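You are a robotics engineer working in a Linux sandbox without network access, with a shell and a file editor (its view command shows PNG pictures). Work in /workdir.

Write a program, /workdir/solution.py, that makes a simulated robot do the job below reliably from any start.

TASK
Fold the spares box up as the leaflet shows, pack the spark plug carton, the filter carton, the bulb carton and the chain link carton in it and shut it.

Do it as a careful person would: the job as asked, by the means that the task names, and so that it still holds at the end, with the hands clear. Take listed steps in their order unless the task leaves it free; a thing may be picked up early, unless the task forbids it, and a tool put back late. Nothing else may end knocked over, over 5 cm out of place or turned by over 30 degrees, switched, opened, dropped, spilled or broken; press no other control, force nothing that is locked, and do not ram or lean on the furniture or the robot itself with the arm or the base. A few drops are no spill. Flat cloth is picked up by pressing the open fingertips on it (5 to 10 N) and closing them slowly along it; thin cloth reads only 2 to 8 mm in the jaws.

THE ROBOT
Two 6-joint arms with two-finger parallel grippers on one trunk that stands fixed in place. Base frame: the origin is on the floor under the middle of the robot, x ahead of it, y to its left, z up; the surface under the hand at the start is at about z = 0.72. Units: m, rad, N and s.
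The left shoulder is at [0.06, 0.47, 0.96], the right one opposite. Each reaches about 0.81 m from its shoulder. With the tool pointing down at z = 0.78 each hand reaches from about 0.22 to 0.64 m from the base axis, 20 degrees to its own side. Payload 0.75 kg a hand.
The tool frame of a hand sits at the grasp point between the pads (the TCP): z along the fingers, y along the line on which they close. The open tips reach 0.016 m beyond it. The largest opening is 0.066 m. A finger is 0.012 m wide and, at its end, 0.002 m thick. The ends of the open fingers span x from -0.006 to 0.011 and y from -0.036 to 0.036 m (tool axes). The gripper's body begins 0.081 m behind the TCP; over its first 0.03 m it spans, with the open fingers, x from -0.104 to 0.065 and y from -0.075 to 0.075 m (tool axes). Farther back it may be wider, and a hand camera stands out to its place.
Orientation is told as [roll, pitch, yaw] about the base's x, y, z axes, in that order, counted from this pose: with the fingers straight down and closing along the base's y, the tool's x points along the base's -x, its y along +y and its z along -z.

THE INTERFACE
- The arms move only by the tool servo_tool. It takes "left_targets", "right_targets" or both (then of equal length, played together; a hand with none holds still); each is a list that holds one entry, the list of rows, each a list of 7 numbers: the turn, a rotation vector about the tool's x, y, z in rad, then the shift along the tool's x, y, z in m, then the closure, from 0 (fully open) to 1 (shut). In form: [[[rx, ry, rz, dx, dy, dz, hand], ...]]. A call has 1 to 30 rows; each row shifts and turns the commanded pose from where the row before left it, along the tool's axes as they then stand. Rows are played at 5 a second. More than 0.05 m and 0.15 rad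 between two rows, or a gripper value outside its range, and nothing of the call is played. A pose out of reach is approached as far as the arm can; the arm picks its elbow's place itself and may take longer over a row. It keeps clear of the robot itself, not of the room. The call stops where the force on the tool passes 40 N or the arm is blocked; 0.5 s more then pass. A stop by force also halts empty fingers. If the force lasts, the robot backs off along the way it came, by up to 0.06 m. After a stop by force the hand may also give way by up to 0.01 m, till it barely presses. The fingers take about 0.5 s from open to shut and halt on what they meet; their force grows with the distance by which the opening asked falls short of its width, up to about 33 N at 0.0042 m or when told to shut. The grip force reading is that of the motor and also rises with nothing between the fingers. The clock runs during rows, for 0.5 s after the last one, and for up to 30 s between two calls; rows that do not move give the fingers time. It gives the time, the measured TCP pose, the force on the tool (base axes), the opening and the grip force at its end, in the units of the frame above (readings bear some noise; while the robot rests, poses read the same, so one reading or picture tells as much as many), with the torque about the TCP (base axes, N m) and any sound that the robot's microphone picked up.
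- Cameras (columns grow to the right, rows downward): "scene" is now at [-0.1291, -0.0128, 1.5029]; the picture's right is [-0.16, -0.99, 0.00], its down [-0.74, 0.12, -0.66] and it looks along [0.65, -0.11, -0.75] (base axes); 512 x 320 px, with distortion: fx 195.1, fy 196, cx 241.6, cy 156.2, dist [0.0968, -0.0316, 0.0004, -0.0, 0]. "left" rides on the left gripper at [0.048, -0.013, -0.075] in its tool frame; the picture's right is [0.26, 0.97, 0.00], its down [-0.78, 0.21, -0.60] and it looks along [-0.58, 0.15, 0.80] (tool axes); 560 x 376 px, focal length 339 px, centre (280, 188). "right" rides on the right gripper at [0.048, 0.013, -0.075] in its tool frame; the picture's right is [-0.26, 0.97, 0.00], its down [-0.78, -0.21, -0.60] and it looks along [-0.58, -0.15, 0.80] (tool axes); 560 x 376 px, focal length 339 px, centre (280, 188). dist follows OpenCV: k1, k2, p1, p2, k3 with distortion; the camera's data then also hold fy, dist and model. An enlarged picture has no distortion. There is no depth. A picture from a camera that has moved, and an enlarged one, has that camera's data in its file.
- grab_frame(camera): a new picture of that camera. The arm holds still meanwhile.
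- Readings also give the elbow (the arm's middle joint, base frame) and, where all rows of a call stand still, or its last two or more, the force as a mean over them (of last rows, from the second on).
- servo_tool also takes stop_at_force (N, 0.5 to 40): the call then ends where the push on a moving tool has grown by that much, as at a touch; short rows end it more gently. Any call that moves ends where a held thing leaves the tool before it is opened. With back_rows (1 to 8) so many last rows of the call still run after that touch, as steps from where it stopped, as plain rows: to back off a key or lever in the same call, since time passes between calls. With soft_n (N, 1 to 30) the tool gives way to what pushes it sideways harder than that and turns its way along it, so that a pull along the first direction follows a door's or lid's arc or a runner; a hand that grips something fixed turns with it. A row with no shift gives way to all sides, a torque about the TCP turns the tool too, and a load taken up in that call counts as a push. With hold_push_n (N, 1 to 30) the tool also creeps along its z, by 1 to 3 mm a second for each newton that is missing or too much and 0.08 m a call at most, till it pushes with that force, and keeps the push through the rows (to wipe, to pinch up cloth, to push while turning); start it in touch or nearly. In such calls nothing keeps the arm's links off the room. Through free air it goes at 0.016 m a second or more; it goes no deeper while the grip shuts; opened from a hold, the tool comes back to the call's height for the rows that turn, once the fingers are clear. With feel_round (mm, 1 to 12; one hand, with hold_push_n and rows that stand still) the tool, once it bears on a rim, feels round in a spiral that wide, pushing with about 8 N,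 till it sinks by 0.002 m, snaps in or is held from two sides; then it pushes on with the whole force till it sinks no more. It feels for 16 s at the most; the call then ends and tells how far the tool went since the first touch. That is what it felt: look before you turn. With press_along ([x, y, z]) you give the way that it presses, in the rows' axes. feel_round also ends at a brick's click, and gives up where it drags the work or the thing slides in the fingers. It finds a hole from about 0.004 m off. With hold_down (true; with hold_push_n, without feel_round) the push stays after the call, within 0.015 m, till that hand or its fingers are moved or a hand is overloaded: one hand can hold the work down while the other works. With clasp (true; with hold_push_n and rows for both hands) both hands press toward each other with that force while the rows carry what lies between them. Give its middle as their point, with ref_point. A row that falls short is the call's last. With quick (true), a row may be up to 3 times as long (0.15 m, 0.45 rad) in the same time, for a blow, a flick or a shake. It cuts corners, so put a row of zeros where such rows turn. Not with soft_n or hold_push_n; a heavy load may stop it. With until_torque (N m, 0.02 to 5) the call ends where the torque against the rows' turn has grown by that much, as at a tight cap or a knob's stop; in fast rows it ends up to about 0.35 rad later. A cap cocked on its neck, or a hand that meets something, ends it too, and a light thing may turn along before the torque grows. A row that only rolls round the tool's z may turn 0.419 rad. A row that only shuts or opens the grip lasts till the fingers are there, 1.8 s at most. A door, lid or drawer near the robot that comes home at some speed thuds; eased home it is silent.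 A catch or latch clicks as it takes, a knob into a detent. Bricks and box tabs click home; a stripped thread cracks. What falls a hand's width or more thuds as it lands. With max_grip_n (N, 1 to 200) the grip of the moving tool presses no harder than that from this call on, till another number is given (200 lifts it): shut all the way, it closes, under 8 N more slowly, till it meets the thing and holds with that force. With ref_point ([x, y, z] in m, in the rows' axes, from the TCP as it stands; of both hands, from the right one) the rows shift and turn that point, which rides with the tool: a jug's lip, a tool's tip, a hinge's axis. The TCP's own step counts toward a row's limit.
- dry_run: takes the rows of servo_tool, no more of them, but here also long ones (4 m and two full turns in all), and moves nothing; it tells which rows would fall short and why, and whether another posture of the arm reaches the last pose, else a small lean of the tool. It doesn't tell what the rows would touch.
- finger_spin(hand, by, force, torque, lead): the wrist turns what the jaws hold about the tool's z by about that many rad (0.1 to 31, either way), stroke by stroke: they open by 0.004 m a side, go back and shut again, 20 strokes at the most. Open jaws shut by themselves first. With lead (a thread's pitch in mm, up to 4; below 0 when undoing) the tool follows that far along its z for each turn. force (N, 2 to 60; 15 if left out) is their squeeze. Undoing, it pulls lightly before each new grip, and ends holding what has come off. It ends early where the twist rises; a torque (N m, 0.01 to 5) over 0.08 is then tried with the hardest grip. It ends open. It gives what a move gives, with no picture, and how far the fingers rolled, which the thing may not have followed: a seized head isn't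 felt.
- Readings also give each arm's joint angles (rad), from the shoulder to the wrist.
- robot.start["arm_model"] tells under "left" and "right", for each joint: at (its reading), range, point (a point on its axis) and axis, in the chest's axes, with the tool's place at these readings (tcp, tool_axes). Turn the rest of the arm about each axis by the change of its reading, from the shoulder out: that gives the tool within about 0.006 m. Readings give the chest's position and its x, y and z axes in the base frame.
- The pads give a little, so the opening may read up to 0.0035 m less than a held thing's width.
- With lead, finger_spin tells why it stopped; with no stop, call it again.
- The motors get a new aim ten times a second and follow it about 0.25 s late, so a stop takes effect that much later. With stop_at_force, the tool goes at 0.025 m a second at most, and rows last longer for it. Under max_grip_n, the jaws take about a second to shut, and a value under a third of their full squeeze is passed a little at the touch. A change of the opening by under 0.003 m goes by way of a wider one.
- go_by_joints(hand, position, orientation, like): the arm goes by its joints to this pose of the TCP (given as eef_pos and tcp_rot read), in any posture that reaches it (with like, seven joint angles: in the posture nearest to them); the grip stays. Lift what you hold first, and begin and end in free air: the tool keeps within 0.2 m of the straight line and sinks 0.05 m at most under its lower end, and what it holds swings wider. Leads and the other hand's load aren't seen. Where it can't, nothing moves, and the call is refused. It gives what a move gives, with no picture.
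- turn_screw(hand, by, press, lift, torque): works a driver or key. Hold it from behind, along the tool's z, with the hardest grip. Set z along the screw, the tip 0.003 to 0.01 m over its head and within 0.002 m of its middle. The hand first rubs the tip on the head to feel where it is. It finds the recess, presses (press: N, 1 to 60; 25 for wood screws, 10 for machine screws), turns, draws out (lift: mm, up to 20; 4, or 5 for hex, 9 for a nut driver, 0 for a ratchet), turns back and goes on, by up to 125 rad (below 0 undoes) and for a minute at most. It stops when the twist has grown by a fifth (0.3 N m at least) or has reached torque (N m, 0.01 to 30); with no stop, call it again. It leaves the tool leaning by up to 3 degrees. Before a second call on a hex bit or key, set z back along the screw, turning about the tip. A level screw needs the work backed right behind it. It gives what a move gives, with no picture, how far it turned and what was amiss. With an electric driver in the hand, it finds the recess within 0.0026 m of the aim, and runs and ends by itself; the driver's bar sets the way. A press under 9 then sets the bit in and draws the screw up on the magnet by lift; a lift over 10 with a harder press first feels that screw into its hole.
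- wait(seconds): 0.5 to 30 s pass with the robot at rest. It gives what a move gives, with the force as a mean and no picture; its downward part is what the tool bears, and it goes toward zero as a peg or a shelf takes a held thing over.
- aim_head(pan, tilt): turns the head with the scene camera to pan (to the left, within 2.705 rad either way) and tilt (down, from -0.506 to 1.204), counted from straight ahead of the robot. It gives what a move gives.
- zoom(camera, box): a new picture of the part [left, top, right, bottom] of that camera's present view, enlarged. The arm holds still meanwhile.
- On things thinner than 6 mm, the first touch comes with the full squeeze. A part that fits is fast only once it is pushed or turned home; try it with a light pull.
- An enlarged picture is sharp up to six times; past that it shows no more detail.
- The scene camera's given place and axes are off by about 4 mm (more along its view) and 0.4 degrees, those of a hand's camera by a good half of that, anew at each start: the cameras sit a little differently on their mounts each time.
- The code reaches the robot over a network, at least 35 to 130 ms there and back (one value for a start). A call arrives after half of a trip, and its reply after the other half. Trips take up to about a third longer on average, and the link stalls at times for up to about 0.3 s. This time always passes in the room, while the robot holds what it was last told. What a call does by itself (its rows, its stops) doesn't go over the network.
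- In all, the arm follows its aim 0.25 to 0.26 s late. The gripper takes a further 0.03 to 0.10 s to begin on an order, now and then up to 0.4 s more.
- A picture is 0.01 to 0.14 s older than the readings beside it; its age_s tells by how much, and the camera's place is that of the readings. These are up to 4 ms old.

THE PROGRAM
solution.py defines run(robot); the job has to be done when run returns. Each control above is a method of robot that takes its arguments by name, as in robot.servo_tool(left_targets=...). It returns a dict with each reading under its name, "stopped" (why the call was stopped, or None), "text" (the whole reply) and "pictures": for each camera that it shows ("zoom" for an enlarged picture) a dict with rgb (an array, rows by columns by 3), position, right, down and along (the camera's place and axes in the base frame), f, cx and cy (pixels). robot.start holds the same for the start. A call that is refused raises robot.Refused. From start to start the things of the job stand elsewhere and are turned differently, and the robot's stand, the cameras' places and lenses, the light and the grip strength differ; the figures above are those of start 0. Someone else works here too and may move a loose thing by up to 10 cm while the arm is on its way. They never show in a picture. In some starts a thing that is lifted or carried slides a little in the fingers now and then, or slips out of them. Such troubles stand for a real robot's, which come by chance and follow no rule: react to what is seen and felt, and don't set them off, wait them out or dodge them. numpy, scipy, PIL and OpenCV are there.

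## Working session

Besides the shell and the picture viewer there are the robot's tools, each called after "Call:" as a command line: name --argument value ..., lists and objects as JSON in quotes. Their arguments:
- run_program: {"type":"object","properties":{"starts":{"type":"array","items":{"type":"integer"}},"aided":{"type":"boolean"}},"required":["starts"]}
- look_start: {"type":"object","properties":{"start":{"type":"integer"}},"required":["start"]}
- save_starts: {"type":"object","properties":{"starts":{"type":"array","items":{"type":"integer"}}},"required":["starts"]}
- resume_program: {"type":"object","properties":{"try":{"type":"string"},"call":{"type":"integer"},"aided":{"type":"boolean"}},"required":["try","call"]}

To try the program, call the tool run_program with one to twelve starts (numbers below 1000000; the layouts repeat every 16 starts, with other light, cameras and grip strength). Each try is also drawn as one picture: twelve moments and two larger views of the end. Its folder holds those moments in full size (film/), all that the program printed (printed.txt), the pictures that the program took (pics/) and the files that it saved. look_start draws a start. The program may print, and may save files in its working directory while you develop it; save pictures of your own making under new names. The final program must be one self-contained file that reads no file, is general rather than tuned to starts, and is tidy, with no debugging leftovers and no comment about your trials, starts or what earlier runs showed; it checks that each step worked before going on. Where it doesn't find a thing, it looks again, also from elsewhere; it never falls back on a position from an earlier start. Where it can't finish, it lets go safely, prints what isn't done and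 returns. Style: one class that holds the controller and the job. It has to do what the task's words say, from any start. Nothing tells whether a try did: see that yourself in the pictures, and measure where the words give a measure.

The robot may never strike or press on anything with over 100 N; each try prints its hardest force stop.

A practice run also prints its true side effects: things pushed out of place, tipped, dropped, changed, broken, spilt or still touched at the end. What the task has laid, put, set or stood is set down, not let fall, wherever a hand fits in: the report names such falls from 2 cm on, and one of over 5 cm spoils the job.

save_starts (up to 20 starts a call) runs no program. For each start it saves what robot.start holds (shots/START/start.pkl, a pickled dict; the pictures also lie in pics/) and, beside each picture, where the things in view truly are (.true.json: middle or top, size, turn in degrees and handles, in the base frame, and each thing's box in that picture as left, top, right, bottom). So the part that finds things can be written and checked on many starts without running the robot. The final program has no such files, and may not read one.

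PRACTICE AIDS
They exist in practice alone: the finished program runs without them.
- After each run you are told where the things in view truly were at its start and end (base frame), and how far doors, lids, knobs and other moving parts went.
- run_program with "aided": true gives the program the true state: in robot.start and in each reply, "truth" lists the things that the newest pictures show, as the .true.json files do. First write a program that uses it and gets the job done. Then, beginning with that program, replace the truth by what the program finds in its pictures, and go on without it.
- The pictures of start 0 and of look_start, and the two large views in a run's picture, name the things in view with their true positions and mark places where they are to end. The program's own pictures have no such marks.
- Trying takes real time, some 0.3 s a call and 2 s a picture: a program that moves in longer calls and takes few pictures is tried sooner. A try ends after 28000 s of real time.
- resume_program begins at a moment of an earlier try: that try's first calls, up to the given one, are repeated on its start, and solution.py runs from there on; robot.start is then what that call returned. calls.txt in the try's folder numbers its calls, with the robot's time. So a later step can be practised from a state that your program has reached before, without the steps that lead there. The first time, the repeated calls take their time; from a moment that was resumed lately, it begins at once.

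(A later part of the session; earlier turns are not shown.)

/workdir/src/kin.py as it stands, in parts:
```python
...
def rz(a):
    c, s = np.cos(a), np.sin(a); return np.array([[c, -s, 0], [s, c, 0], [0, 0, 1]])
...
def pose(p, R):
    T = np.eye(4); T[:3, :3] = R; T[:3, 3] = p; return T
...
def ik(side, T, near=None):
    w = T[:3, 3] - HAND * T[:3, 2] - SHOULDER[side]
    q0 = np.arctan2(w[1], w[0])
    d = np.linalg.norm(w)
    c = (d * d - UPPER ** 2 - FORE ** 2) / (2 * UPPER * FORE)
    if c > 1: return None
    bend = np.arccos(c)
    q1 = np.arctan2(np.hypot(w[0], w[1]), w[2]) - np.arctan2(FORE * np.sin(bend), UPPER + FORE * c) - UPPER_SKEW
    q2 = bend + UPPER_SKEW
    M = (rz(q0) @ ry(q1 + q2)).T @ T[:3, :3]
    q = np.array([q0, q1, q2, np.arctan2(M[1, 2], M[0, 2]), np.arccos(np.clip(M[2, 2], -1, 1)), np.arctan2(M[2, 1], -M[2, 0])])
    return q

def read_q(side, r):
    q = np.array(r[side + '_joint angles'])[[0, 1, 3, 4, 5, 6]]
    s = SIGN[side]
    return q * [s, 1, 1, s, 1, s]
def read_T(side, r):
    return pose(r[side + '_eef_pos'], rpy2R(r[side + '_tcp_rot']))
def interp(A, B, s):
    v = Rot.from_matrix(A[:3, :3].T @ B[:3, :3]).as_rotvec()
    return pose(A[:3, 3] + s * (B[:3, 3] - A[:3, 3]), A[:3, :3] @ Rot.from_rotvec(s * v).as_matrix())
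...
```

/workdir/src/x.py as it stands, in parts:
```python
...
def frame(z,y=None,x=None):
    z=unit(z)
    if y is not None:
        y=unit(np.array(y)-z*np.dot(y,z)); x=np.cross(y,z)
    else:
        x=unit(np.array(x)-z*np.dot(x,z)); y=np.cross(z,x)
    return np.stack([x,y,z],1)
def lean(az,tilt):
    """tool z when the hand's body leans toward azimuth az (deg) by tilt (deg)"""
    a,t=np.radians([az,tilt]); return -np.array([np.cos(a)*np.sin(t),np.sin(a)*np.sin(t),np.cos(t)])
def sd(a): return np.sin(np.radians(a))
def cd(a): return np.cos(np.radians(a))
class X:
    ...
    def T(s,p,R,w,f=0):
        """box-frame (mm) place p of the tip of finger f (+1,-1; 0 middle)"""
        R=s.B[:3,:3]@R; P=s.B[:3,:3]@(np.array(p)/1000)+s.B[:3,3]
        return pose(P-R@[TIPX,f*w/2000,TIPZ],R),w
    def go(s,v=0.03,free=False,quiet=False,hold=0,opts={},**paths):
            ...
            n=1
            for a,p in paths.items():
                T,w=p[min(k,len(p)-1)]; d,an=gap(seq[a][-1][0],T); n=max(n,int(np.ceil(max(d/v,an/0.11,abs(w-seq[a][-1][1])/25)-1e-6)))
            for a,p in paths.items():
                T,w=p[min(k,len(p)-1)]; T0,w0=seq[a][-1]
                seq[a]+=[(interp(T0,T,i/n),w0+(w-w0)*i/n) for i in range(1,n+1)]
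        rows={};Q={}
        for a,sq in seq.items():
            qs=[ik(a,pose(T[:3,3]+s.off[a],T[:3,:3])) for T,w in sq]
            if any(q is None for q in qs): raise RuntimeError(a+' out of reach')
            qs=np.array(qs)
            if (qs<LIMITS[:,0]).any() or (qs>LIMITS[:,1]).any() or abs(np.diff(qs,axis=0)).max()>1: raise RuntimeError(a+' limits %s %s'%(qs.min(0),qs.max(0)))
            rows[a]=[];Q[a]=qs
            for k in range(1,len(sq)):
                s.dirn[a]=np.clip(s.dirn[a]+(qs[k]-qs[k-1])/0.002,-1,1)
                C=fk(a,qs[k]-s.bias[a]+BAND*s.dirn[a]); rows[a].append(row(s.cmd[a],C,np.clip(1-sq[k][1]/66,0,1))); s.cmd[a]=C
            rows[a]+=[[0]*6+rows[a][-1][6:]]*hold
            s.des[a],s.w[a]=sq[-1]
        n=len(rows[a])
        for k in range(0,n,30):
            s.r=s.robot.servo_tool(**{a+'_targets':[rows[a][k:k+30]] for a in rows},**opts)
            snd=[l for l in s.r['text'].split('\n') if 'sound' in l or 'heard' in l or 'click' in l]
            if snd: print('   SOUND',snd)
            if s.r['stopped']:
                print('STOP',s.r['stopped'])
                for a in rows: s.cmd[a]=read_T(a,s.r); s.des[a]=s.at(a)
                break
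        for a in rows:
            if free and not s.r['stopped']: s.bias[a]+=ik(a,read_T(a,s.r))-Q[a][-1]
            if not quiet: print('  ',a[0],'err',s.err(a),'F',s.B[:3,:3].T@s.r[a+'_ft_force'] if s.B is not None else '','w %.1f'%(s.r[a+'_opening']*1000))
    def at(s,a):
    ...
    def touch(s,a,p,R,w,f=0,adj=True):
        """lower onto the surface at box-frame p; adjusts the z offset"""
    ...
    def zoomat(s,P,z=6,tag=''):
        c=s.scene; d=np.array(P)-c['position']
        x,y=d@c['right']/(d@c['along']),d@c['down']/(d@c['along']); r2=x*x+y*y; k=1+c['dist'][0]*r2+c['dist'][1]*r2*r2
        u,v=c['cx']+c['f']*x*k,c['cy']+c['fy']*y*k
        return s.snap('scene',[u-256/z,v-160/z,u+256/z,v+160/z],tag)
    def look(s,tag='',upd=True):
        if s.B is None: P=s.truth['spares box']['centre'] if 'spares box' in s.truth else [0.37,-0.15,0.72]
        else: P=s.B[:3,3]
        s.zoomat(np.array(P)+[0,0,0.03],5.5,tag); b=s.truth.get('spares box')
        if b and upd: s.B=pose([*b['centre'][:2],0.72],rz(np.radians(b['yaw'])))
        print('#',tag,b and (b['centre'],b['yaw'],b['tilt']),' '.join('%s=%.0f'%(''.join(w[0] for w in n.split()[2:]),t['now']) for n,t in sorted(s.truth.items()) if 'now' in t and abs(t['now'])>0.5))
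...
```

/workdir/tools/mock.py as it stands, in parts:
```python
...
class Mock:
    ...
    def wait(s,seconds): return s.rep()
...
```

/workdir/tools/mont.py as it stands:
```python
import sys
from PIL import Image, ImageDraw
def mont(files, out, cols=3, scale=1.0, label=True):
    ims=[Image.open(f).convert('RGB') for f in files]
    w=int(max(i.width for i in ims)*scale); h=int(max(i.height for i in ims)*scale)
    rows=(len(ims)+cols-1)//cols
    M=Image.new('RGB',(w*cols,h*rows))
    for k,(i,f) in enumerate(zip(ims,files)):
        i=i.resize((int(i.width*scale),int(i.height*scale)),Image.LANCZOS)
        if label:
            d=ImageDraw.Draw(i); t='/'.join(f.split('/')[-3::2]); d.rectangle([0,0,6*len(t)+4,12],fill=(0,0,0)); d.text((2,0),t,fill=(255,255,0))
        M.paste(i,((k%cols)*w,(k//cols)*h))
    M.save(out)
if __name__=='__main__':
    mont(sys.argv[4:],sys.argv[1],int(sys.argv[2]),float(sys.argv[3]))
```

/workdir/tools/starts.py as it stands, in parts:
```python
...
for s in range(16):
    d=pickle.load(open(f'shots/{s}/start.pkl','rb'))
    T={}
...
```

View /workdir/tmp/m.png

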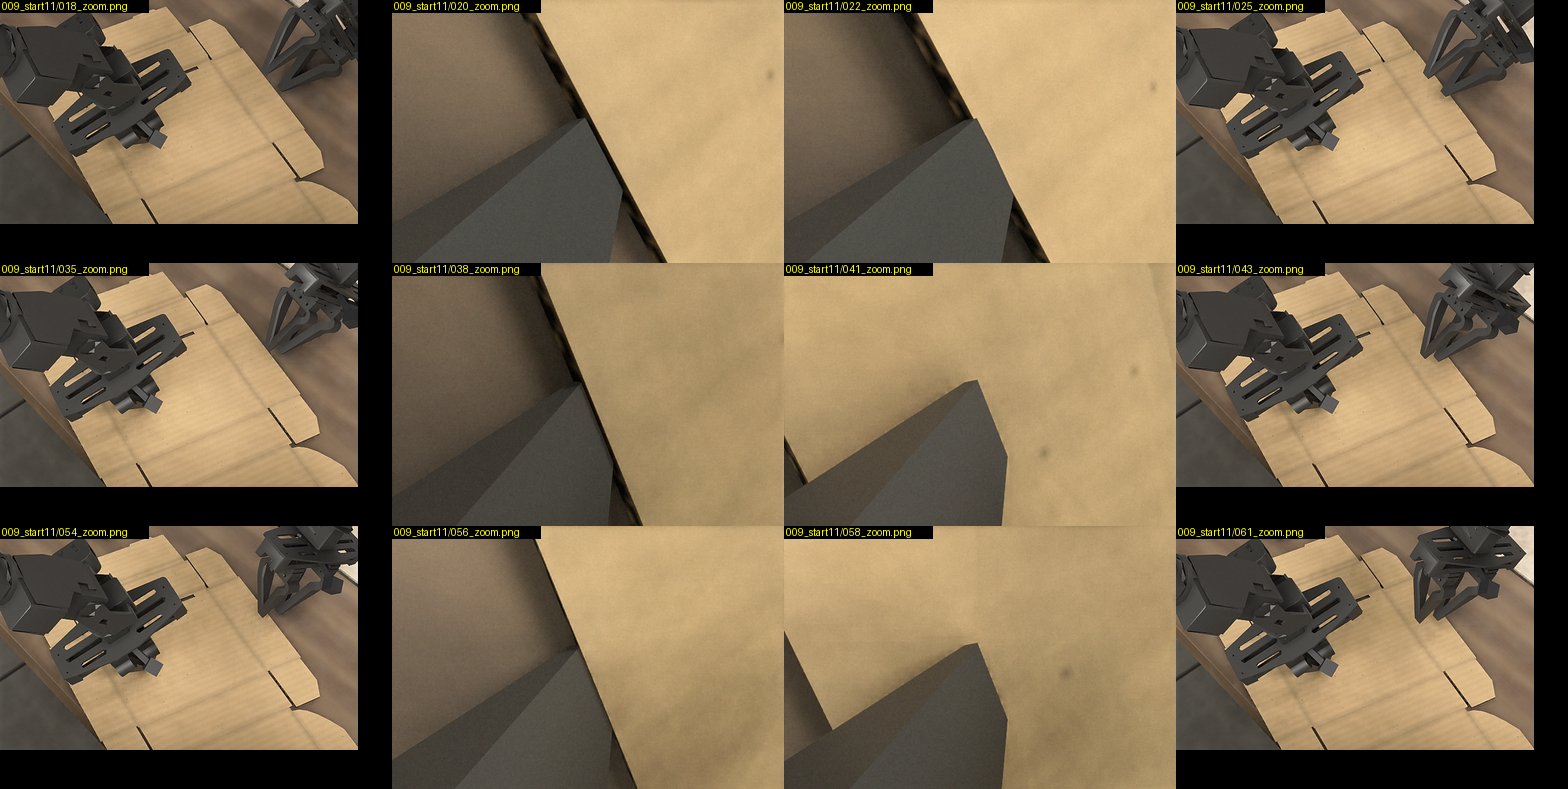

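```bash
cd /workdir
cat > src/e3.py <<'EOF'
def run(robot):
    x=X(robot); x.look('start')
    Rh=frame(lean(180,25),y=[0,1,0])
    x.go(right=x.T([-50,0,80],Rh,66),free=True,quiet=True)
    x.touch('right',[-50,0,3],Rh,66); x.go(right=x.T([-50,0,-3],Rh,66))
    x.go(right=x.T([5,0,-3],Rh,66),v=.006); x.look('dragged')
    Rl=frame(lean(0,22),x=[0,1,0])
    x.go(left=x.T([160,0,60],Rl,0),free=True); x.go(left=x.T([150,0,-22],Rl,0),free=True)
    x.go(left=x.T([120,0,-22],Rl,0),v=.006); x.look('under',False)
    x.go(left=x.T([120,0,0],Rl,0),v=.006); x.look('under',False)
    for px,pz in ((110,15),(88,30),(70,30),(55,20),(50,10)):
        x.go(left=[x.T([115,0,10],Rl,0),x.T([max(px,95),0,max(pz,min(30,px<100 and 30))],Rl,0),x.T([px,0,pz],Rl,0)],v=.008,hold=2); x.look('push %d'%px,False)
        x.go(left=[x.T([max(px,95),0,30],Rl,0),x.T([135,0,10],Rl,0),x.T([140,0,0],Rl,0)],v=.012,quiet=True); x.look('rel',False)
    robot.wait(seconds=10); x.look('wait',False)
    x.go(right=x.T([-50,0,60],Rh,66),v=.01); x.look('free')
EOF
cat src/kin.py src/x.py src/e3.py > solution.py;  python3 tools/mock.py 11
```

```text
t 49.699999999999996
left [-1.   0.1  1.3 -0.1  0.2 -1.6] [-0.7  0.9  1.9 -0.   1.3 -0.7]
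right [ 0.6  0.5  1.1  0.   0.9 -1.9] [1.  0.9 1.6 0.6 1.4 0.8]
```

Call:
run_program --starts '[11]' --aided true

```text
start 11: the program ran to its end; ended at 63 s after 40 calls; force stops 0; side effects: none; picture: runs/010_start11/film.png
truly, at the start (base frame, m): spares box middle [0.389, -0.078, 0.721], turned 121.0 degrees; spark plug carton middle [0.49, 0.171, 0.731], turned -122.0 degrees; spares box inside top [0.388, -0.079, 0.723], turned 121.0 degrees; filter carton middle [0.587, 0.135, 0.731], turned 105.0 degrees; bulb carton middle [0.659, 0.181, 0.73], turned 16.0 degrees; chain link carton middle [0.605, 0.259, 0.729], turned -91.0 degrees; spares box right side middle [0.332, 0.017, 0.721], turned to -0.0 degrees (shut 90.0, open 0.0); spares box back wall middle [0.307, -0.127, 0.721], turned to -0.0 degrees (shut 90.0, open 0.0); spares box right back ear middle [0.251, -0.033, 0.721], turned to 0.0 degrees (shut 90.0, open 0.0); spares box front wall middle [0.471, -0.028, 0.721], turned to -0.0 degrees (shut 90.0, open 0.0); spares box right front ear middle [0.416, 0.067, 0.721], turned to -0.0 degrees (shut 90.0, open 0.0); spares box wall top middle [0.495, -0.014, 0.721], turned to -0.0 degrees (shut 90.0, open 0.0); spares box left side middle [0.447, -0.172, 0.721], turned to 0.0 degrees (shut 90.0, open 0.0); spares box inner wall middle [0.518, 0.0, 0.721], turned to -0.0 degrees (shut 90.0, open 0.0); spares box lid middle [0.23, -0.174, 0.721], turned to -0.0 degrees (shut 90.0, open 0.0); spares box left back ear middle [0.365, -0.222, 0.721], turned to 0.0 degrees (shut 90.0, open 0.0)
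truly, at the end (base frame, m): spares box middle [0.381, -0.061, 0.722], turned 120.0 degrees; spark plug carton middle [0.49, 0.171, 0.731], turned -122.0 degrees; spares box inside top [0.38, -0.062, 0.723], turned 120.0 degrees; filter carton middle [0.587, 0.135, 0.731], turned 105.0 degrees; bulb carton middle [0.659, 0.181, 0.73], turned 16.0 degrees; chain link carton middle [0.605, 0.259, 0.729], turned -91.0 degrees; spares box right side middle [0.326, 0.034, 0.728], turned to 14.8 degrees (shut 90.0, open 0.0); spares box left side middle [0.437, -0.156, 0.722], turned to 0.8 degrees (shut 90.0, open 0.0); spares box right back ear middle [0.244, -0.014, 0.728], turned to 0.1 degrees (shut 90.0, open 0.0); spares box right front ear middle [0.41, 0.083, 0.728], turned to 0.8 degrees (shut 90.0, open 0.0); spares box back wall middle [0.299, -0.109, 0.722], turned to -0.0 degrees (shut 90.0, open 0.0); spares box front wall middle [0.464, -0.012, 0.722], turned to 0.0 degrees (shut 90.0, open 0.0); spares box left back ear middle [0.355, -0.204, 0.722], turned to 1.0 degrees (shut 90.0, open 0.0); spares box wall top middle [0.487, 0.002, 0.722], turned to 0.0 degrees (shut 90.0, open 0.0); spares box left front ear middle [0.521, -0.107, 0.722], turned to -0.0 degrees (shut 90.0, open 0.0); spares box inner wall middle [0.511, 0.015, 0.722], turned to -0.0 degrees (shut 90.0, open 0.0)
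truly, parts that move: spares box right side turns from 90 (shut) to 0 (open) degrees: -0 at the start, -15.4 to 34.7 on the way, 14.8 at the end; spares box back wall turns from 90 (shut) to 0 (open) degrees: -0 at the start, -0 to 1.4 on the way, -0 at the end; spares box right back ear turns from 90 (shut) to 0 (open) degrees: 0 at the start, 0 to 0.1 on the way, 0.1 at the end; spares box front wall turns from 90 (shut) to 0 (open) degrees: -0 at the start, -0 to 0.2 on the way, 0 at the end; spares box right front ear turns from 90 (shut) to 0 (open) degrees: -0 at the start, -0 to 2.3 on the way, 0.8 at the end; spares box wall top turns from 90 (shut) to 0 (open) degrees: -0 at the start, -0 to -0 on the way, 0 at the end; spares box left side turns from 90 (shut) to 0 (open) degrees: 0 at the start, 0 to 0.9 on the way, 0.8 at the end; spares box inner wall turns from 90 (shut) to 0 (open) degrees: -0 at the start, -0 to -0 on the way, -0 at the end
# start ([0.389, -0.078, 0.721], 121.0, 0) 
touch right [ 6.   1.  -0.5  3.   3.5  3.5] surface at 6.5
   r err [ 0.5 -2.7  5.8] F [-1.5 10.1 10.7] w 66.0
   r err [-8.4 -7.6  6.3] F [-5.   6.   9.7] w 66.0
# dragged ([0.372, -0.039, 0.721], 122.0, 0) 
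   l err [ 1.7 -3.  -1. ] F [-0.7 -0.7  2. ] w 0.0
   l err [-3.2 -1.1  2.1] F [ 4.4 -1.   2.9] w 0.0
   l err [ 17.7  -0.1 -10.9] F [22.9 -0.5 11.7] w 0.0
# under ([0.371, -0.038, 0.724], 122.0, 1) bw=1 lbe=1 ls=1 rfe=2 rs=-15
   l err [ 14.8  -0.  -15.1] F [-0.5 -0.8 -8.1] w 0.0
# under ([0.373, -0.041, 0.722], 122.0, 0) lbe=1 ls=1 rfe=1 rs=10
   l err [ 14.8   0.5 -15.1] F [ 6.4 -1.1 -5.7] w 0.0
# push 110 ([0.375, -0.045, 0.722], 121.0, 0) lbe=1 ls=1 rfe=1 rs=29
# rel ([0.375, -0.045, 0.721], 121.0, 0) lbe=1 ls=1 rfe=1 rs=14
   l err [ 12.5   0.5 -12.2] F [14.2 -2.3  4.1] w 0.0
# push 88 ([0.385, -0.064, 0.721], 120.0, 0) lbe=1 ls=1 rfe=1 rs=35
# rel ([0.384, -0.063, 0.721], 120.0, 0) lbe=1 ls=1 rfe=1 rs=15
   l err [ 3.6  3.6 -5.5] F [5.6 0.8 2. ] w 0.0
# push 70 ([0.384, -0.062, 0.721], 120.0, 0) lbe=1 ls=1 rfe=1 rs=15
# rel ([0.384, -0.062, 0.721], 120.0, 0) lbe=1 ls=1 rfe=1 rs=15
   l err [ 3.1  4.5 -5.1] F [7.1 0.8 2.8] w 0.0
# push 55 ([0.383, -0.062, 0.721], 120.0, 0) lbe=1 ls=1 rfe=1 rs=15
# rel ([0.383, -0.061, 0.721], 120.0, 0) lbe=1 ls=1 rfe=1 rs=15
   l err [ 3.8  3.8 -4.7] F [7.3 1.2 2.8] w 0.0
# push 50 ([0.383, -0.061, 0.721], 120.0, 0) lbe=1 ls=1 rfe=1 rs=15
# rel ([0.383, -0.061, 0.721], 120.0, 0) lbe=1 ls=1 rfe=1 rs=15
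# wait ([0.383, -0.06, 0.721], 120.0, 0) lbe=1 ls=1 rfe=1 rs=15
   r err [ 1.2  3.4 -3.5] F [ 0.1  1.  -3.8] w 66.0
# free ([0.381, -0.061, 0.722], 120.0, 0) lbe=1 ls=1 rfe=1 rs=15
```

```bash
cd /workdir; R=$(ls -d runs/* | tail -1); python3 tools/mont.py tmp/m.png 4 0.75 $(ls $R/pics/*zoom.png | head -9 | tail -8)
```

```text
(no output)
```

View /workdir/tmp/m.png

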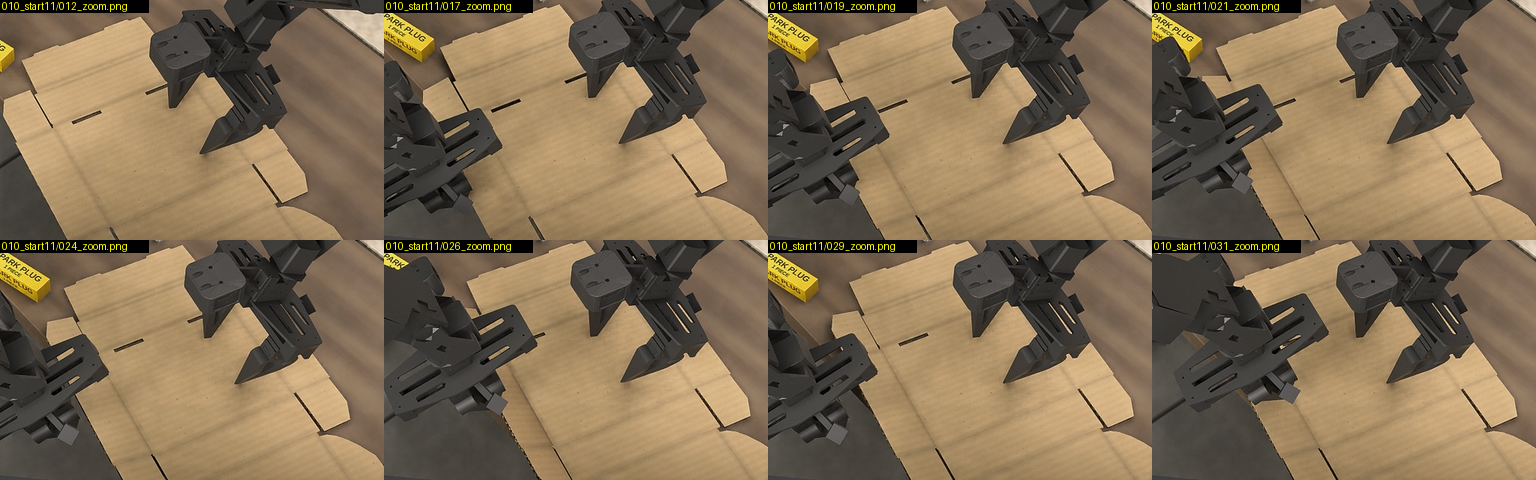

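```bash
cd /workdir; python3 - <<'EOF'
s=open('src/kin.py').read()
s=s.replace("""-M[2, 0])])
    return q""","""-M[2, 0])])
    if near is not None:
        wrap = lambda a: (a + np.pi) % (2 * np.pi) - np.pi
        flipped = np.r_[q[:3], wrap(q[3] + np.pi), -q[4], wrap(q[5] + np.pi)]
        if abs(wrap(flipped[3] - near[3])) < abs(wrap(q[3] - near[3])): q = flipped
    return q""")
open('src/kin.py','w').write(s)
s=open('src/x.py').read()
s=s.replace("""            qs=[ik(a,pose(T[:3,3]+s.off[a],T[:3,:3])) for T,w in sq]
""","""            qs=[read_q(a,s.r)]
            for T,w in sq: qs.append(ik(a,pose(T[:3,3]+s.off[a],T[:3,:3]),np.zeros(6)))
            qs=qs[1:]
""").replace(" or abs(np.diff(qs,axis=0)).max()>1","").replace("s.bias[a]+=ik(a,read_T(a,s.r))-Q[a][-1]","s.bias[a]+=np.clip(ik(a,read_T(a,s.r),Q[a][-1])-Q[a][-1],-.03,.03)")
s=s.replace("'w %.1f'%(s.r[a+'_opening']*1000))","'w %.1f'%(s.r[a+'_opening']*1000),read_q(a,s.r)[3:])")
open('src/x.py','w').write(s)
EOF
cat > src/e3.py <<'EOF'
def run(robot):
    x=X(robot); x.look('start')
    Rh=frame(lean(150,25),y=[0,1,0])
    x.go(right=x.T([-40,0,80],Rh,66),free=True,quiet=True)
    x.touch('right',[-40,0,3],Rh,66); x.go(right=x.T([-40,0,-3],Rh,66),quiet=True)
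    x.go(right=[x.T([15,0,-3],Rh,66),x.T([8,-4,-3],Rh,66),x.T([8,-4,-9],Rh,66)],v=.006); x.look('dragged')
    Rl=frame(lean(0,60),x=[0,1,0]); f=1; w=50
    x.go(left=x.T([170,0,60],Rl,w,f),free=True); x.go(left=x.T([150,0,-8],Rl,w,f),free=True,quiet=True)
    x.go(left=x.T([123,0,-8],Rl,w,f),v=.006)
    arc=lambda a,r=36: [86.6+r*cd(a),0,r*sd(a)]
    for a in (20,45):
        x.go(left=[x.T(arc(b),Rl,w,f) for b in np.linspace(0,a,4)],v=.006,hold=2); x.look('push %d'%a,False)
        x.go(left=[x.T(arc(b),Rl,w,f) for b in np.linspace(a,0,3)],v=.012,quiet=True); x.look('rel',False)
    for a in (70,95,120,145,165):
        R=lambda b: frame(lean(0,np.interp(b,[90,150],[60,10])),x=[0,1,0])
        x.go(left=[x.T(arc(b),R(b),0) for b in np.linspace(5,a,9)],v=.012,hold=2); x.look('push %d'%a,False)
        x.go(left=[x.T(arc(b),R(b),0) for b in np.linspace(a,5,5)],v=.02,quiet=True); x.look('rel',False)
    robot.wait(seconds=20); x.look('wait',False)
EOF
cat src/kin.py src/x.py src/e3.py > solution.py;  python3 tools/mock.py 11
```

```text
t 54.70000000000001
left [-1.   0.   1.1 -3.1  0.  -1.6] [-0.6  1.   2.3  0.   1.3  1.6]
right [ 0.7  0.4  1.1 -0.   0.5 -2. ] [1.  0.8 1.7 0.7 1.5 0.8]
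```

Call:
run_program --starts '[11]' --aided true

```text
start 11: the program crashed; ended at 51 s after 39 calls; force stops 1, the hardest at 43 N; side effects: kit box is still touched; picture: runs/011_start11/film.png
truly, at the start (base frame, m): spares box middle [0.389, -0.078, 0.721], turned 121.0 degrees; spark plug carton middle [0.49, 0.171, 0.731], turned -122.0 degrees; spares box inside top [0.388, -0.079, 0.723], turned 121.0 degrees; filter carton middle [0.587, 0.135, 0.731], turned 105.0 degrees; bulb carton middle [0.659, 0.181, 0.73], turned 16.0 degrees; chain link carton middle [0.605, 0.259, 0.729], turned -91.0 degrees; spares box right side middle [0.332, 0.017, 0.721], turned to -0.0 degrees (shut 90.0, open 0.0); spares box back wall middle [0.307, -0.127, 0.721], turned to -0.0 degrees (shut 90.0, open 0.0); spares box right back ear middle [0.251, -0.033, 0.721], turned to 0.0 degrees (shut 90.0, open 0.0); spares box front wall middle [0.471, -0.028, 0.721], turned to -0.0 degrees (shut 90.0, open 0.0); spares box right front ear middle [0.416, 0.067, 0.721], turned to -0.0 degrees (shut 90.0, open 0.0); spares box wall top middle [0.495, -0.014, 0.721], turned to -0.0 degrees (shut 90.0, open 0.0); spares box left side middle [0.447, -0.172, 0.721], turned to 0.0 degrees (shut 90.0, open 0.0); spares box inner wall middle [0.518, 0.0, 0.721], turned to -0.0 degrees (shut 90.0, open 0.0); spares box lid middle [0.23, -0.174, 0.721], turned to -0.0 degrees (shut 90.0, open 0.0); spares box left back ear middle [0.365, -0.222, 0.721], turned to 0.0 degrees (shut 90.0, open 0.0)
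truly, at the end (base frame, m): spares box middle [0.404, -0.058, 0.721], turned 121.0 degrees; spark plug carton middle [0.49, 0.171, 0.731], turned -122.0 degrees; spares box inside top [0.403, -0.059, 0.723], turned 121.0 degrees; filter carton middle [0.587, 0.135, 0.731], turned 105.0 degrees; bulb carton middle [0.659, 0.181, 0.73], turned 16.0 degrees; chain link carton middle [0.605, 0.259, 0.729], turned -91.0 degrees; spares box left side middle [0.461, -0.153, 0.722], turned to 0.4 degrees (shut 90.0, open 0.0); spares box back wall middle [0.322, -0.107, 0.722], turned to 0.1 degrees (shut 90.0, open 0.0); spares box front wall middle [0.487, -0.009, 0.722], turned to 0.3 degrees (shut 90.0, open 0.0); spares box left back ear middle [0.379, -0.202, 0.722], turned to 0.3 degrees (shut 90.0, open 0.0); spares box right side middle [0.348, 0.037, 0.722], turned to 0.3 degrees (shut 90.0, open 0.0); spares box right back ear middle [0.266, -0.012, 0.722], turned to 0.2 degrees (shut 90.0, open 0.0); spares box wall top middle [0.51, 0.005, 0.722], turned to 0.5 degrees (shut 90.0, open 0.0); spares box inner wall middle [0.533, 0.019, 0.722], turned to 0.5 degrees (shut 90.0, open 0.0); spares box right front ear middle [0.431, 0.087, 0.722], turned to 0.5 degrees (shut 90.0, open 0.0); spares box lid middle [0.245, -0.154, 0.722], turned to -0.1 degrees (shut 90.0, open 0.0)
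truly, parts that move: spares box right side turns from 90 (shut) to 0 (open) degrees: -0 at the start, -0 to 0.3 on the way, 0.3 at the end; spares box back wall turns from 90 (shut) to 0 (open) degrees: -0 at the start, -0 to 0.1 on the way, 0.1 at the end; spares box right back ear turns from 90 (shut) to 0 (open) degrees: 0 at the start, 0 to 0.2 on the way, 0.2 at the end; spares box front wall turns from 90 (shut) to 0 (open) degrees: -0 at the start, -0 to 0.3 on the way, 0.3 at the end; spares box right front ear turns from 90 (shut) to 0 (open) degrees: -0 at the start, -0 to 0.5 on the way, 0.5 at the end; spares box wall top turns from 90 (shut) to 0 (open) degrees: -0 at the start, -0 to 0.5 on the way, 0.5 at the end; spares box left side turns from 90 (shut) to 0 (open) degrees: 0 at the start, 0 to 0.4 on the way, 0.4 at the end; spares box inner wall turns from 90 (shut) to 0 (open) degrees: -0 at the start, -0 to 0.5 on the way, 0.5 at the end
 ([0.389, -0.078, 0.721], 121.0, 0) 
touch right [6.  6.3 5. ] surface at 12.3
   r err [-4.5 -7.6 11.6] F [-4.9 11.  21. ] w 66.0 [ 0.6  0.5 -1.8]
# dragged ([0.377, -0.037, 0.721], 122.0, 0) 
   l err [ 0.6 -7.8  5.5] F [2.  0.3 2.2] w 50.1 [-3.1  0.7  1.6]
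   l err [12.4  6.9 22.1] F [ 3.6 -0.5  3.4] w 50.1 [-3.1  0.8  1.6]
   l err [12.2  7.  21.7] F [-2.9  0.2 -5.5] w 50.1 [-3.1  0.8  1.5]
# push 20 ([0.378, -0.036, 0.721], 122.0, 0) 
# rel ([0.378, -0.036, 0.721], 122.0, 0) 
   l err [ 9.  10.  21.1] F [ 1.2 -0.7 -5.5] w 50.1 [-3.1  0.7  1.5]
# push 45 ([0.378, -0.035, 0.721], 122.0, 0) 
# rel ([0.378, -0.035, 0.721], 122.0, 0) 
   l err [10.5  9.6 22. ] F [ 1.9 -0.6 -4.4] w 0.0 [-3.1  0.7  1.5]
# push 70 ([0.378, -0.035, 0.721], 122.0, 0) 
# rel ([0.378, -0.035, 0.721], 122.0, 0) 
   l err [12.9 11.  25.4] F [ 0.6 -0.6 -4.8] w 0.0 [-3.   0.5  1.5]
# push 95 ([0.379, -0.035, 0.721], 122.0, 0) 
# rel ([0.379, -0.035, 0.721], 122.0, 0) 
   l err [15.7 19.4 26.1] F [ 2.3 -0.1 -0.8] w 0.0 [-2.2  0.1  0.7]
# push 120 ([0.379, -0.035, 0.721], 122.0, 0) 
# rel ([0.379, -0.035, 0.721], 122.0, 0) 
   l err [24.  20.9 42.9] F [ 4.6 -1.6  3. ] w 0.0 [-2.2  0.1  0.6]
# push 145 ([0.379, -0.034, 0.721], 122.0, 0) 
# rel ([0.379, -0.034, 0.721], 122.0, 0) 
STOP stopped in row 15 (left hand): the force on the tool passed its limit at 43 N (the readings are from after the stop) (hand on the other arm); the commanded pose is now the measured one
   l err [0. 0. 0.] F [-8.2  0.9  2.2] w 0.0 [-0.1  0.9 -1.5]
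# push 165 ([0.404, -0.058, 0.721], 121.0, 0) 
Traceback (most recent call last):
  File "solution.py", line 177, in run
    x.go(left=[x.T(arc(b),R(b),0) for b in np.linspace(a,5,5)],v=.02,quiet=True); x.look('rel',False)
    ~~~~^^^^^^^^^^^^^^^^^^^^^^^^^^^^^^^^^^^^^^^^^^^^^^^^^^^^^^^^^^^^^^^^^^^^^^^^
  File "solution.py", line 116, in go
    s.r=s.robot.servo_tool(**{a+'_targets':[rows[a][k:k+30]] for a in rows},**opts)
        ~~~~~~~~~~~~~~~~~~^^^^^^^^^^^^^^^^^^^^^^^^^^^^^^^^^^^^^^^^^^^^^^^^^^^^^^^^^
Refused: row 1 steps farther than a row can; nothing moved
```

```bash
cd /workdir
cat > tools/maps.py <<'EOF'
import sys,json,glob; sys.path.insert(0,'src')
from kin import *
from PIL import Image
def proj(c,P):
    d=P-c['position']; z=d@c['along']; x=d@c['right']/z; y=d@c['down']/z; r2=x*x+y*y; k=1+c['dist'][0]*r2+c['dist'][1]*r2*r2
    return c['cx']+c['f']*x*k-.5, c['cy']+c['fy']*y*k-.5
S=380; out=[]
for s in range(16):
    c=pickle.load(open(f'shots/{s}/start.pkl','rb'))['pictures']['scene']
    ys,xs=np.meshgrid(0.5-np.arange(int(1.15*S))/S,0.85-np.arange(int(.75*S))/S)
    u,v=proj(c,np.stack([xs,ys,0*xs+.72],-1)); im=cv2.remap(c['rgb'],u.astype('f'),v.astype('f'),cv2.INTER_CUBIC)
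    px=lambda x,y:(int((.5-y)*S),int((.85-x)*S))
    for r in (.6,.7): cv2.circle(im,px(.06,.47),int(r*S),(255,0,0),1)
    cv2.circle(im,px(.06,-.47),int(.6*S),(0,0,255),1)
    for x in np.arange(.2,.85,.1):
        for y in np.arange(-.6,.5,.1): cv2.circle(im,px(x,y),2 if abs(y)<.01 else 1,(0,255,0),-1)
    cv2.putText(im,str(s),(5,20),0,.7,(255,255,0),2); out.append(im)
    X=np.arange(.05,.3,.001); u,v=proj(c,np.stack([X,0*X-.2,0*X+.833],-1)); g=cv2.remap(c['rgb'].astype('f'),u[None].astype('f'),v[None].astype('f'),1)[0,:,0]; print(s,X[np.argmax(np.diff(g))].round(3),end='; ')
Image.fromarray(np.vstack([np.hstack(out[i:i+4]) for i in range(0,16,4)])).save('tmp/m.png')
EOF
python3 tools/maps.py
```

```text
0 0.234; 1 0.175; 2 0.176; 3 0.171; 4 0.216; 5 0.173; 6 0.181; 7 0.172; 8 0.184; 9 0.182; 10 0.18; 11 0.273; 12 0.178; 13 0.181; 14 0.179; 15 0.273; 
```

View /workdir/tmp/m.png

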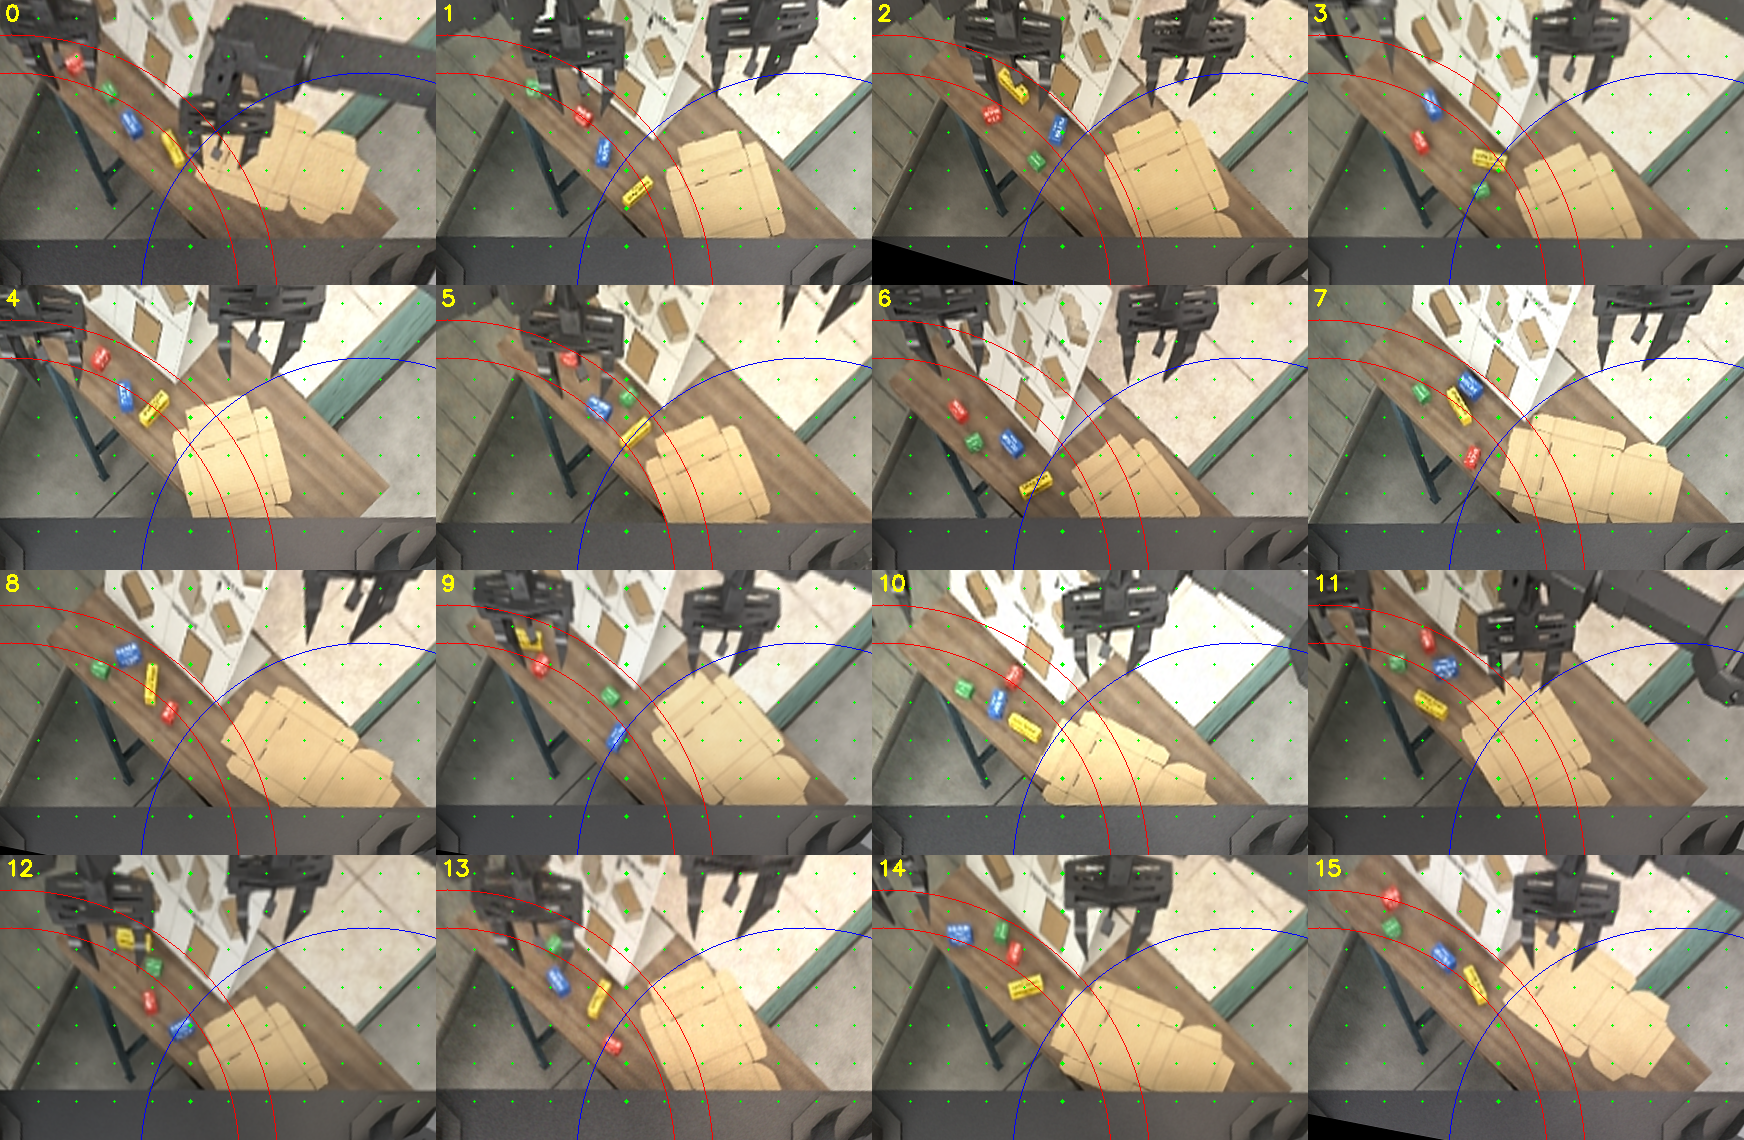

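```bash
cd /workdir
cat > src/e3.py <<'EOF'
def run(robot):
    x=X(robot); x.look('start')
    Rh=frame(lean(150,0),y=[0,-1,0])
    x.go(right=x.T([-40,40,80],Rh,66),free=True,quiet=True)
    x.touch('right',[-40,40,3],Rh,66); x.go(right=x.T([-40,40,-1],Rh,66))
    x.B=pose([0.298,-0.179,0.72],rz(np.radians(137)))
    x.go(right=x.T([-40,40,-1],Rh,66),v=.008); x.go(right=x.T([-40,40,40],Rh,66),free=True,quiet=True)
    R=lambda a: frame(lean(180,90-a),x=[0,1,0])
    arc=lambda a,r=20: [-86.6-r*cd(a),0,1.4+r*sd(a)]
    x.go(right=x.T([-160,0,50],R(18),40),free=True,quiet=True); x.look('dragged')
    x.go(right=x.T([-150,0,8],R(18),30),free=True); x.go(right=x.T([-118,0,8],R(18),30),v=.008); x.look('in',False)
    x.go(right=x.T(arc(15,28),R(18),0),hold=3); x.look('grip',False); a0=18
    for a in (40,70,95,120,140):
        r=28 if a<50 else 20
        x.go(right=x.T(arc(a0,r),R(a0),0),hold=2,quiet=True)
        x.go(right=[x.T(arc(b,r),R(b),0) for b in np.linspace(a0,a,5)],hold=2); x.look('push %d'%a)
        a0=a*0.6
        x.go(right=[x.T(arc(a*.8,r),R(a*.8),20),x.T(arc(a0),R(a0),50)],hold=2,quiet=True); x.look('rel')
    robot.wait(seconds=20); x.look('wait',False)
EOF
cat src/kin.py src/x.py src/e3.py > solution.py;  python3 tools/mock.py 10
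```

```text
0.108, 0.721], 153.0, 0) 
touch right [ 6.   0.4  0.   3.   0.9  0.   0.   1.4  0.  -3.   2.   0.  -6.   3.5  2.1] surface at -2.5
   r err [-1.6 -6.3  4. ] F [0.  0.  3.6] w 66.0 [0.  1.6 0.9]
   r err [-0.2 -3.5  6.9] F [0. 0. 0.] w 66.0 [0.  1.6 0.9]
# dragged ([0.308, -0.108, 0.721], 153.0, 0) 

Traceback (most recent call last):
  File "/workdir/tools/mock.py", line 34, in <module>
    with contextlib.redirect_stdout(o): g['run'](m)
                                        ~~~~~~~~^^^
  File "solution.py", line 171, in run
    x.go(right=x.T([-150,0,8],R(18),30),free=True); x.go(right=x.T([-118,0,8],R(18),30),v=.008); x.look('in',False)
    ~~~~^^^^^^^^^^^^^^^^^^^^^^^^^^^^^^^^^^^^^^^^^^
  File "solution.py", line 105, in go
    if any(q is None for q in qs): raise RuntimeError(a+' out of reach')
                                   ^^^^^^^^^^^^^^^^^^^^^^^^^^^^^^^^^^^^^
RuntimeError: right out of reach

t 17.799999999999997
right [ 0.1  0.3  1.2 -0.   0.5 -1. ] [0.9 1.1 2.2 0.9 1.8 1.5]
```

Call:
run_program --starts '[10]' --aided true

```text
start 10: the program crashed; ended at 19 s after 14 calls; force stops 0; side effects: none; picture: runs/012_start10/film.png
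truly, at the start (base frame, m): spares box middle [0.308, -0.108, 0.721], turned 153.0 degrees; spark plug carton middle [0.428, 0.105, 0.731], turned 58.0 degrees; spares box inside top [0.307, -0.11, 0.723], turned 153.0 degrees; filter carton middle [0.488, 0.177, 0.731], turned 163.0 degrees; bulb carton middle [0.56, 0.134, 0.73], turned -32.0 degrees; chain link carton middle [0.531, 0.263, 0.729], turned -117.0 degrees; spares box front wall middle [0.352, -0.023, 0.721], turned to -0.0 degrees (shut 90.0, open 0.0); spares box wall top middle [0.365, 0.002, 0.721], turned to -0.0 degrees (shut 90.0, open 0.0); spares box inner wall middle [0.377, 0.026, 0.721], turned to 0.0 degrees (shut 90.0, open 0.0); spares box left front ear middle [0.451, -0.072, 0.721], turned to -0.0 degrees (shut 90.0, open 0.0); spares box left side middle [0.407, -0.159, 0.721], turned to 0.0 degrees (shut 90.0, open 0.0); spares box right front ear middle [0.254, 0.029, 0.721], turned to -0.0 degrees (shut 90.0, open 0.0); spares box right side middle [0.21, -0.057, 0.721], turned to 0.0 degrees (shut 90.0, open 0.0); spares box back wall middle [0.265, -0.193, 0.721], turned to -0.0 degrees (shut 90.0, open 0.0); spares box left back ear middle [0.363, -0.243, 0.721], turned to 0.0 degrees (shut 90.0, open 0.0); spares box lid middle [0.223, -0.274, 0.721], turned to -0.0 degrees (shut 90.0, open 0.0)
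truly, at the end (base frame, m): spares box middle [0.298, -0.161, 0.722], turned 148.0 degrees; spark plug carton middle [0.428, 0.105, 0.731], turned 58.0 degrees; spares box inside top [0.298, -0.162, 0.723], turned 148.0 degrees; filter carton middle [0.488, 0.177, 0.731], turned 163.0 degrees; bulb carton middle [0.56, 0.134, 0.73], turned -32.0 degrees; chain link carton middle [0.531, 0.263, 0.729], turned -117.0 degrees; spares box left side middle [0.392, -0.219, 0.722], turned to 0.1 degrees (shut 90.0, open 0.0); spares box left back ear middle [0.342, -0.3, 0.722], turned to 0.1 degrees (shut 90.0, open 0.0); spares box left front ear middle [0.444, -0.137, 0.722], turned to -0.0 degrees (shut 90.0, open 0.0); spares box left lid wing middle [0.283, -0.374, 0.722], turned to 0.0 degrees (shut 90.0, open 0.0); spares box back wall middle [0.248, -0.242, 0.721], turned to -0.0 degrees (shut 90.0, open 0.0); spares box lid middle [0.2, -0.319, 0.722], turned to 0.0 degrees (shut 90.0, open 0.0); spares box front wall middle [0.349, -0.08, 0.722], turned to 0.0 degrees (shut 90.0, open 0.0); spares box wall top middle [0.364, -0.056, 0.722], turned to 0.0 degrees (shut 90.0, open 0.0); spares box inner wall middle [0.378, -0.033, 0.722], turned to -0.0 degrees (shut 90.0, open 0.0); spares box right side middle [0.204, -0.102, 0.722], turned to 0.0 degrees (shut 90.0, open 0.0)
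truly, parts that move: spares box front wall turns from 90 (shut) to 0 (open) degrees: -0 at the start, -0 to -0 on the way, 0 at the end; spares box wall top turns from 90 (shut) to 0 (open) degrees: -0 at the start, -0 to -0 on the way, 0 at the end; spares box inner wall turns from 90 (shut) to 0 (open) degrees: 0 at the start, 0 to 0 on the way, -0 at the end; spares box left front ear turns from 90 (shut) to 0 (open) degrees: -0 at the start, -0 to -0 on the way, -0 at the end; spares box left side turns from 90 (shut) to 0 (open) degrees: 0 at the start, 0 to 0.1 on the way, 0.1 at the end; spares box right front ear turns from 90 (shut) to 0 (open) degrees: -0 at the start, -0 to -0 on the way, -0 at the end; spares box right side turns from 90 (shut) to 0 (open) degrees: 0 at the start, 0 to 0 on the way, 0 at the end; spares box back wall turns from 90 (shut) to 0 (open) degrees: -0 at the start, -0 to -0 on the way, -0 at the end
# start ([0.308, -0.108, 0.721], 153.0, 0) 
touch right [ 6.   0.2 -0.4  3.  -0.2 -0.1  0.   2.2  2.4 -3.   5.   7.6] surface at 2.0
   r err [-1.2 -4.1  4.2] F [0.8 0.4 2.4] w 65.7 [0.  0.7 1.3]
   r err [ 4.7 -6.4  3.8] F [ 0.4 -4.7 -0.7] w 65.9 [0.  0.5 1.5]
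# dragged ([0.298, -0.161, 0.722], 148.0, 0) 
Traceback (most recent call last):
  File "solution.py", line 171, in run
    x.go(right=x.T([-150,0,8],R(18),30),free=True); x.go(right=x.T([-118,0,8],R(18),30),v=.008); x.look('in',False)
    ~~~~^^^^^^^^^^^^^^^^^^^^^^^^^^^^^^^^^^^^^^^^^^
  File "solution.py", line 107, in go
    if (qs<LIMITS[:,0]).any() or (qs>LIMITS[:,1]).any(): raise RuntimeError(a+' limits %s %s'%(qs.min(0),qs.max(0)))
                                                         ^^^^^^^^^^^^^^^^^^^^^^^^^^^^^^^^^^^^^^^^^^^^^^^^^^^^^^^^^^^
RuntimeError: right limits [ 0.1  1.1  0.8  0.8  1.8 -1. ] [ 0.2  1.4  1.3  0.8  2.  -0.9]
```

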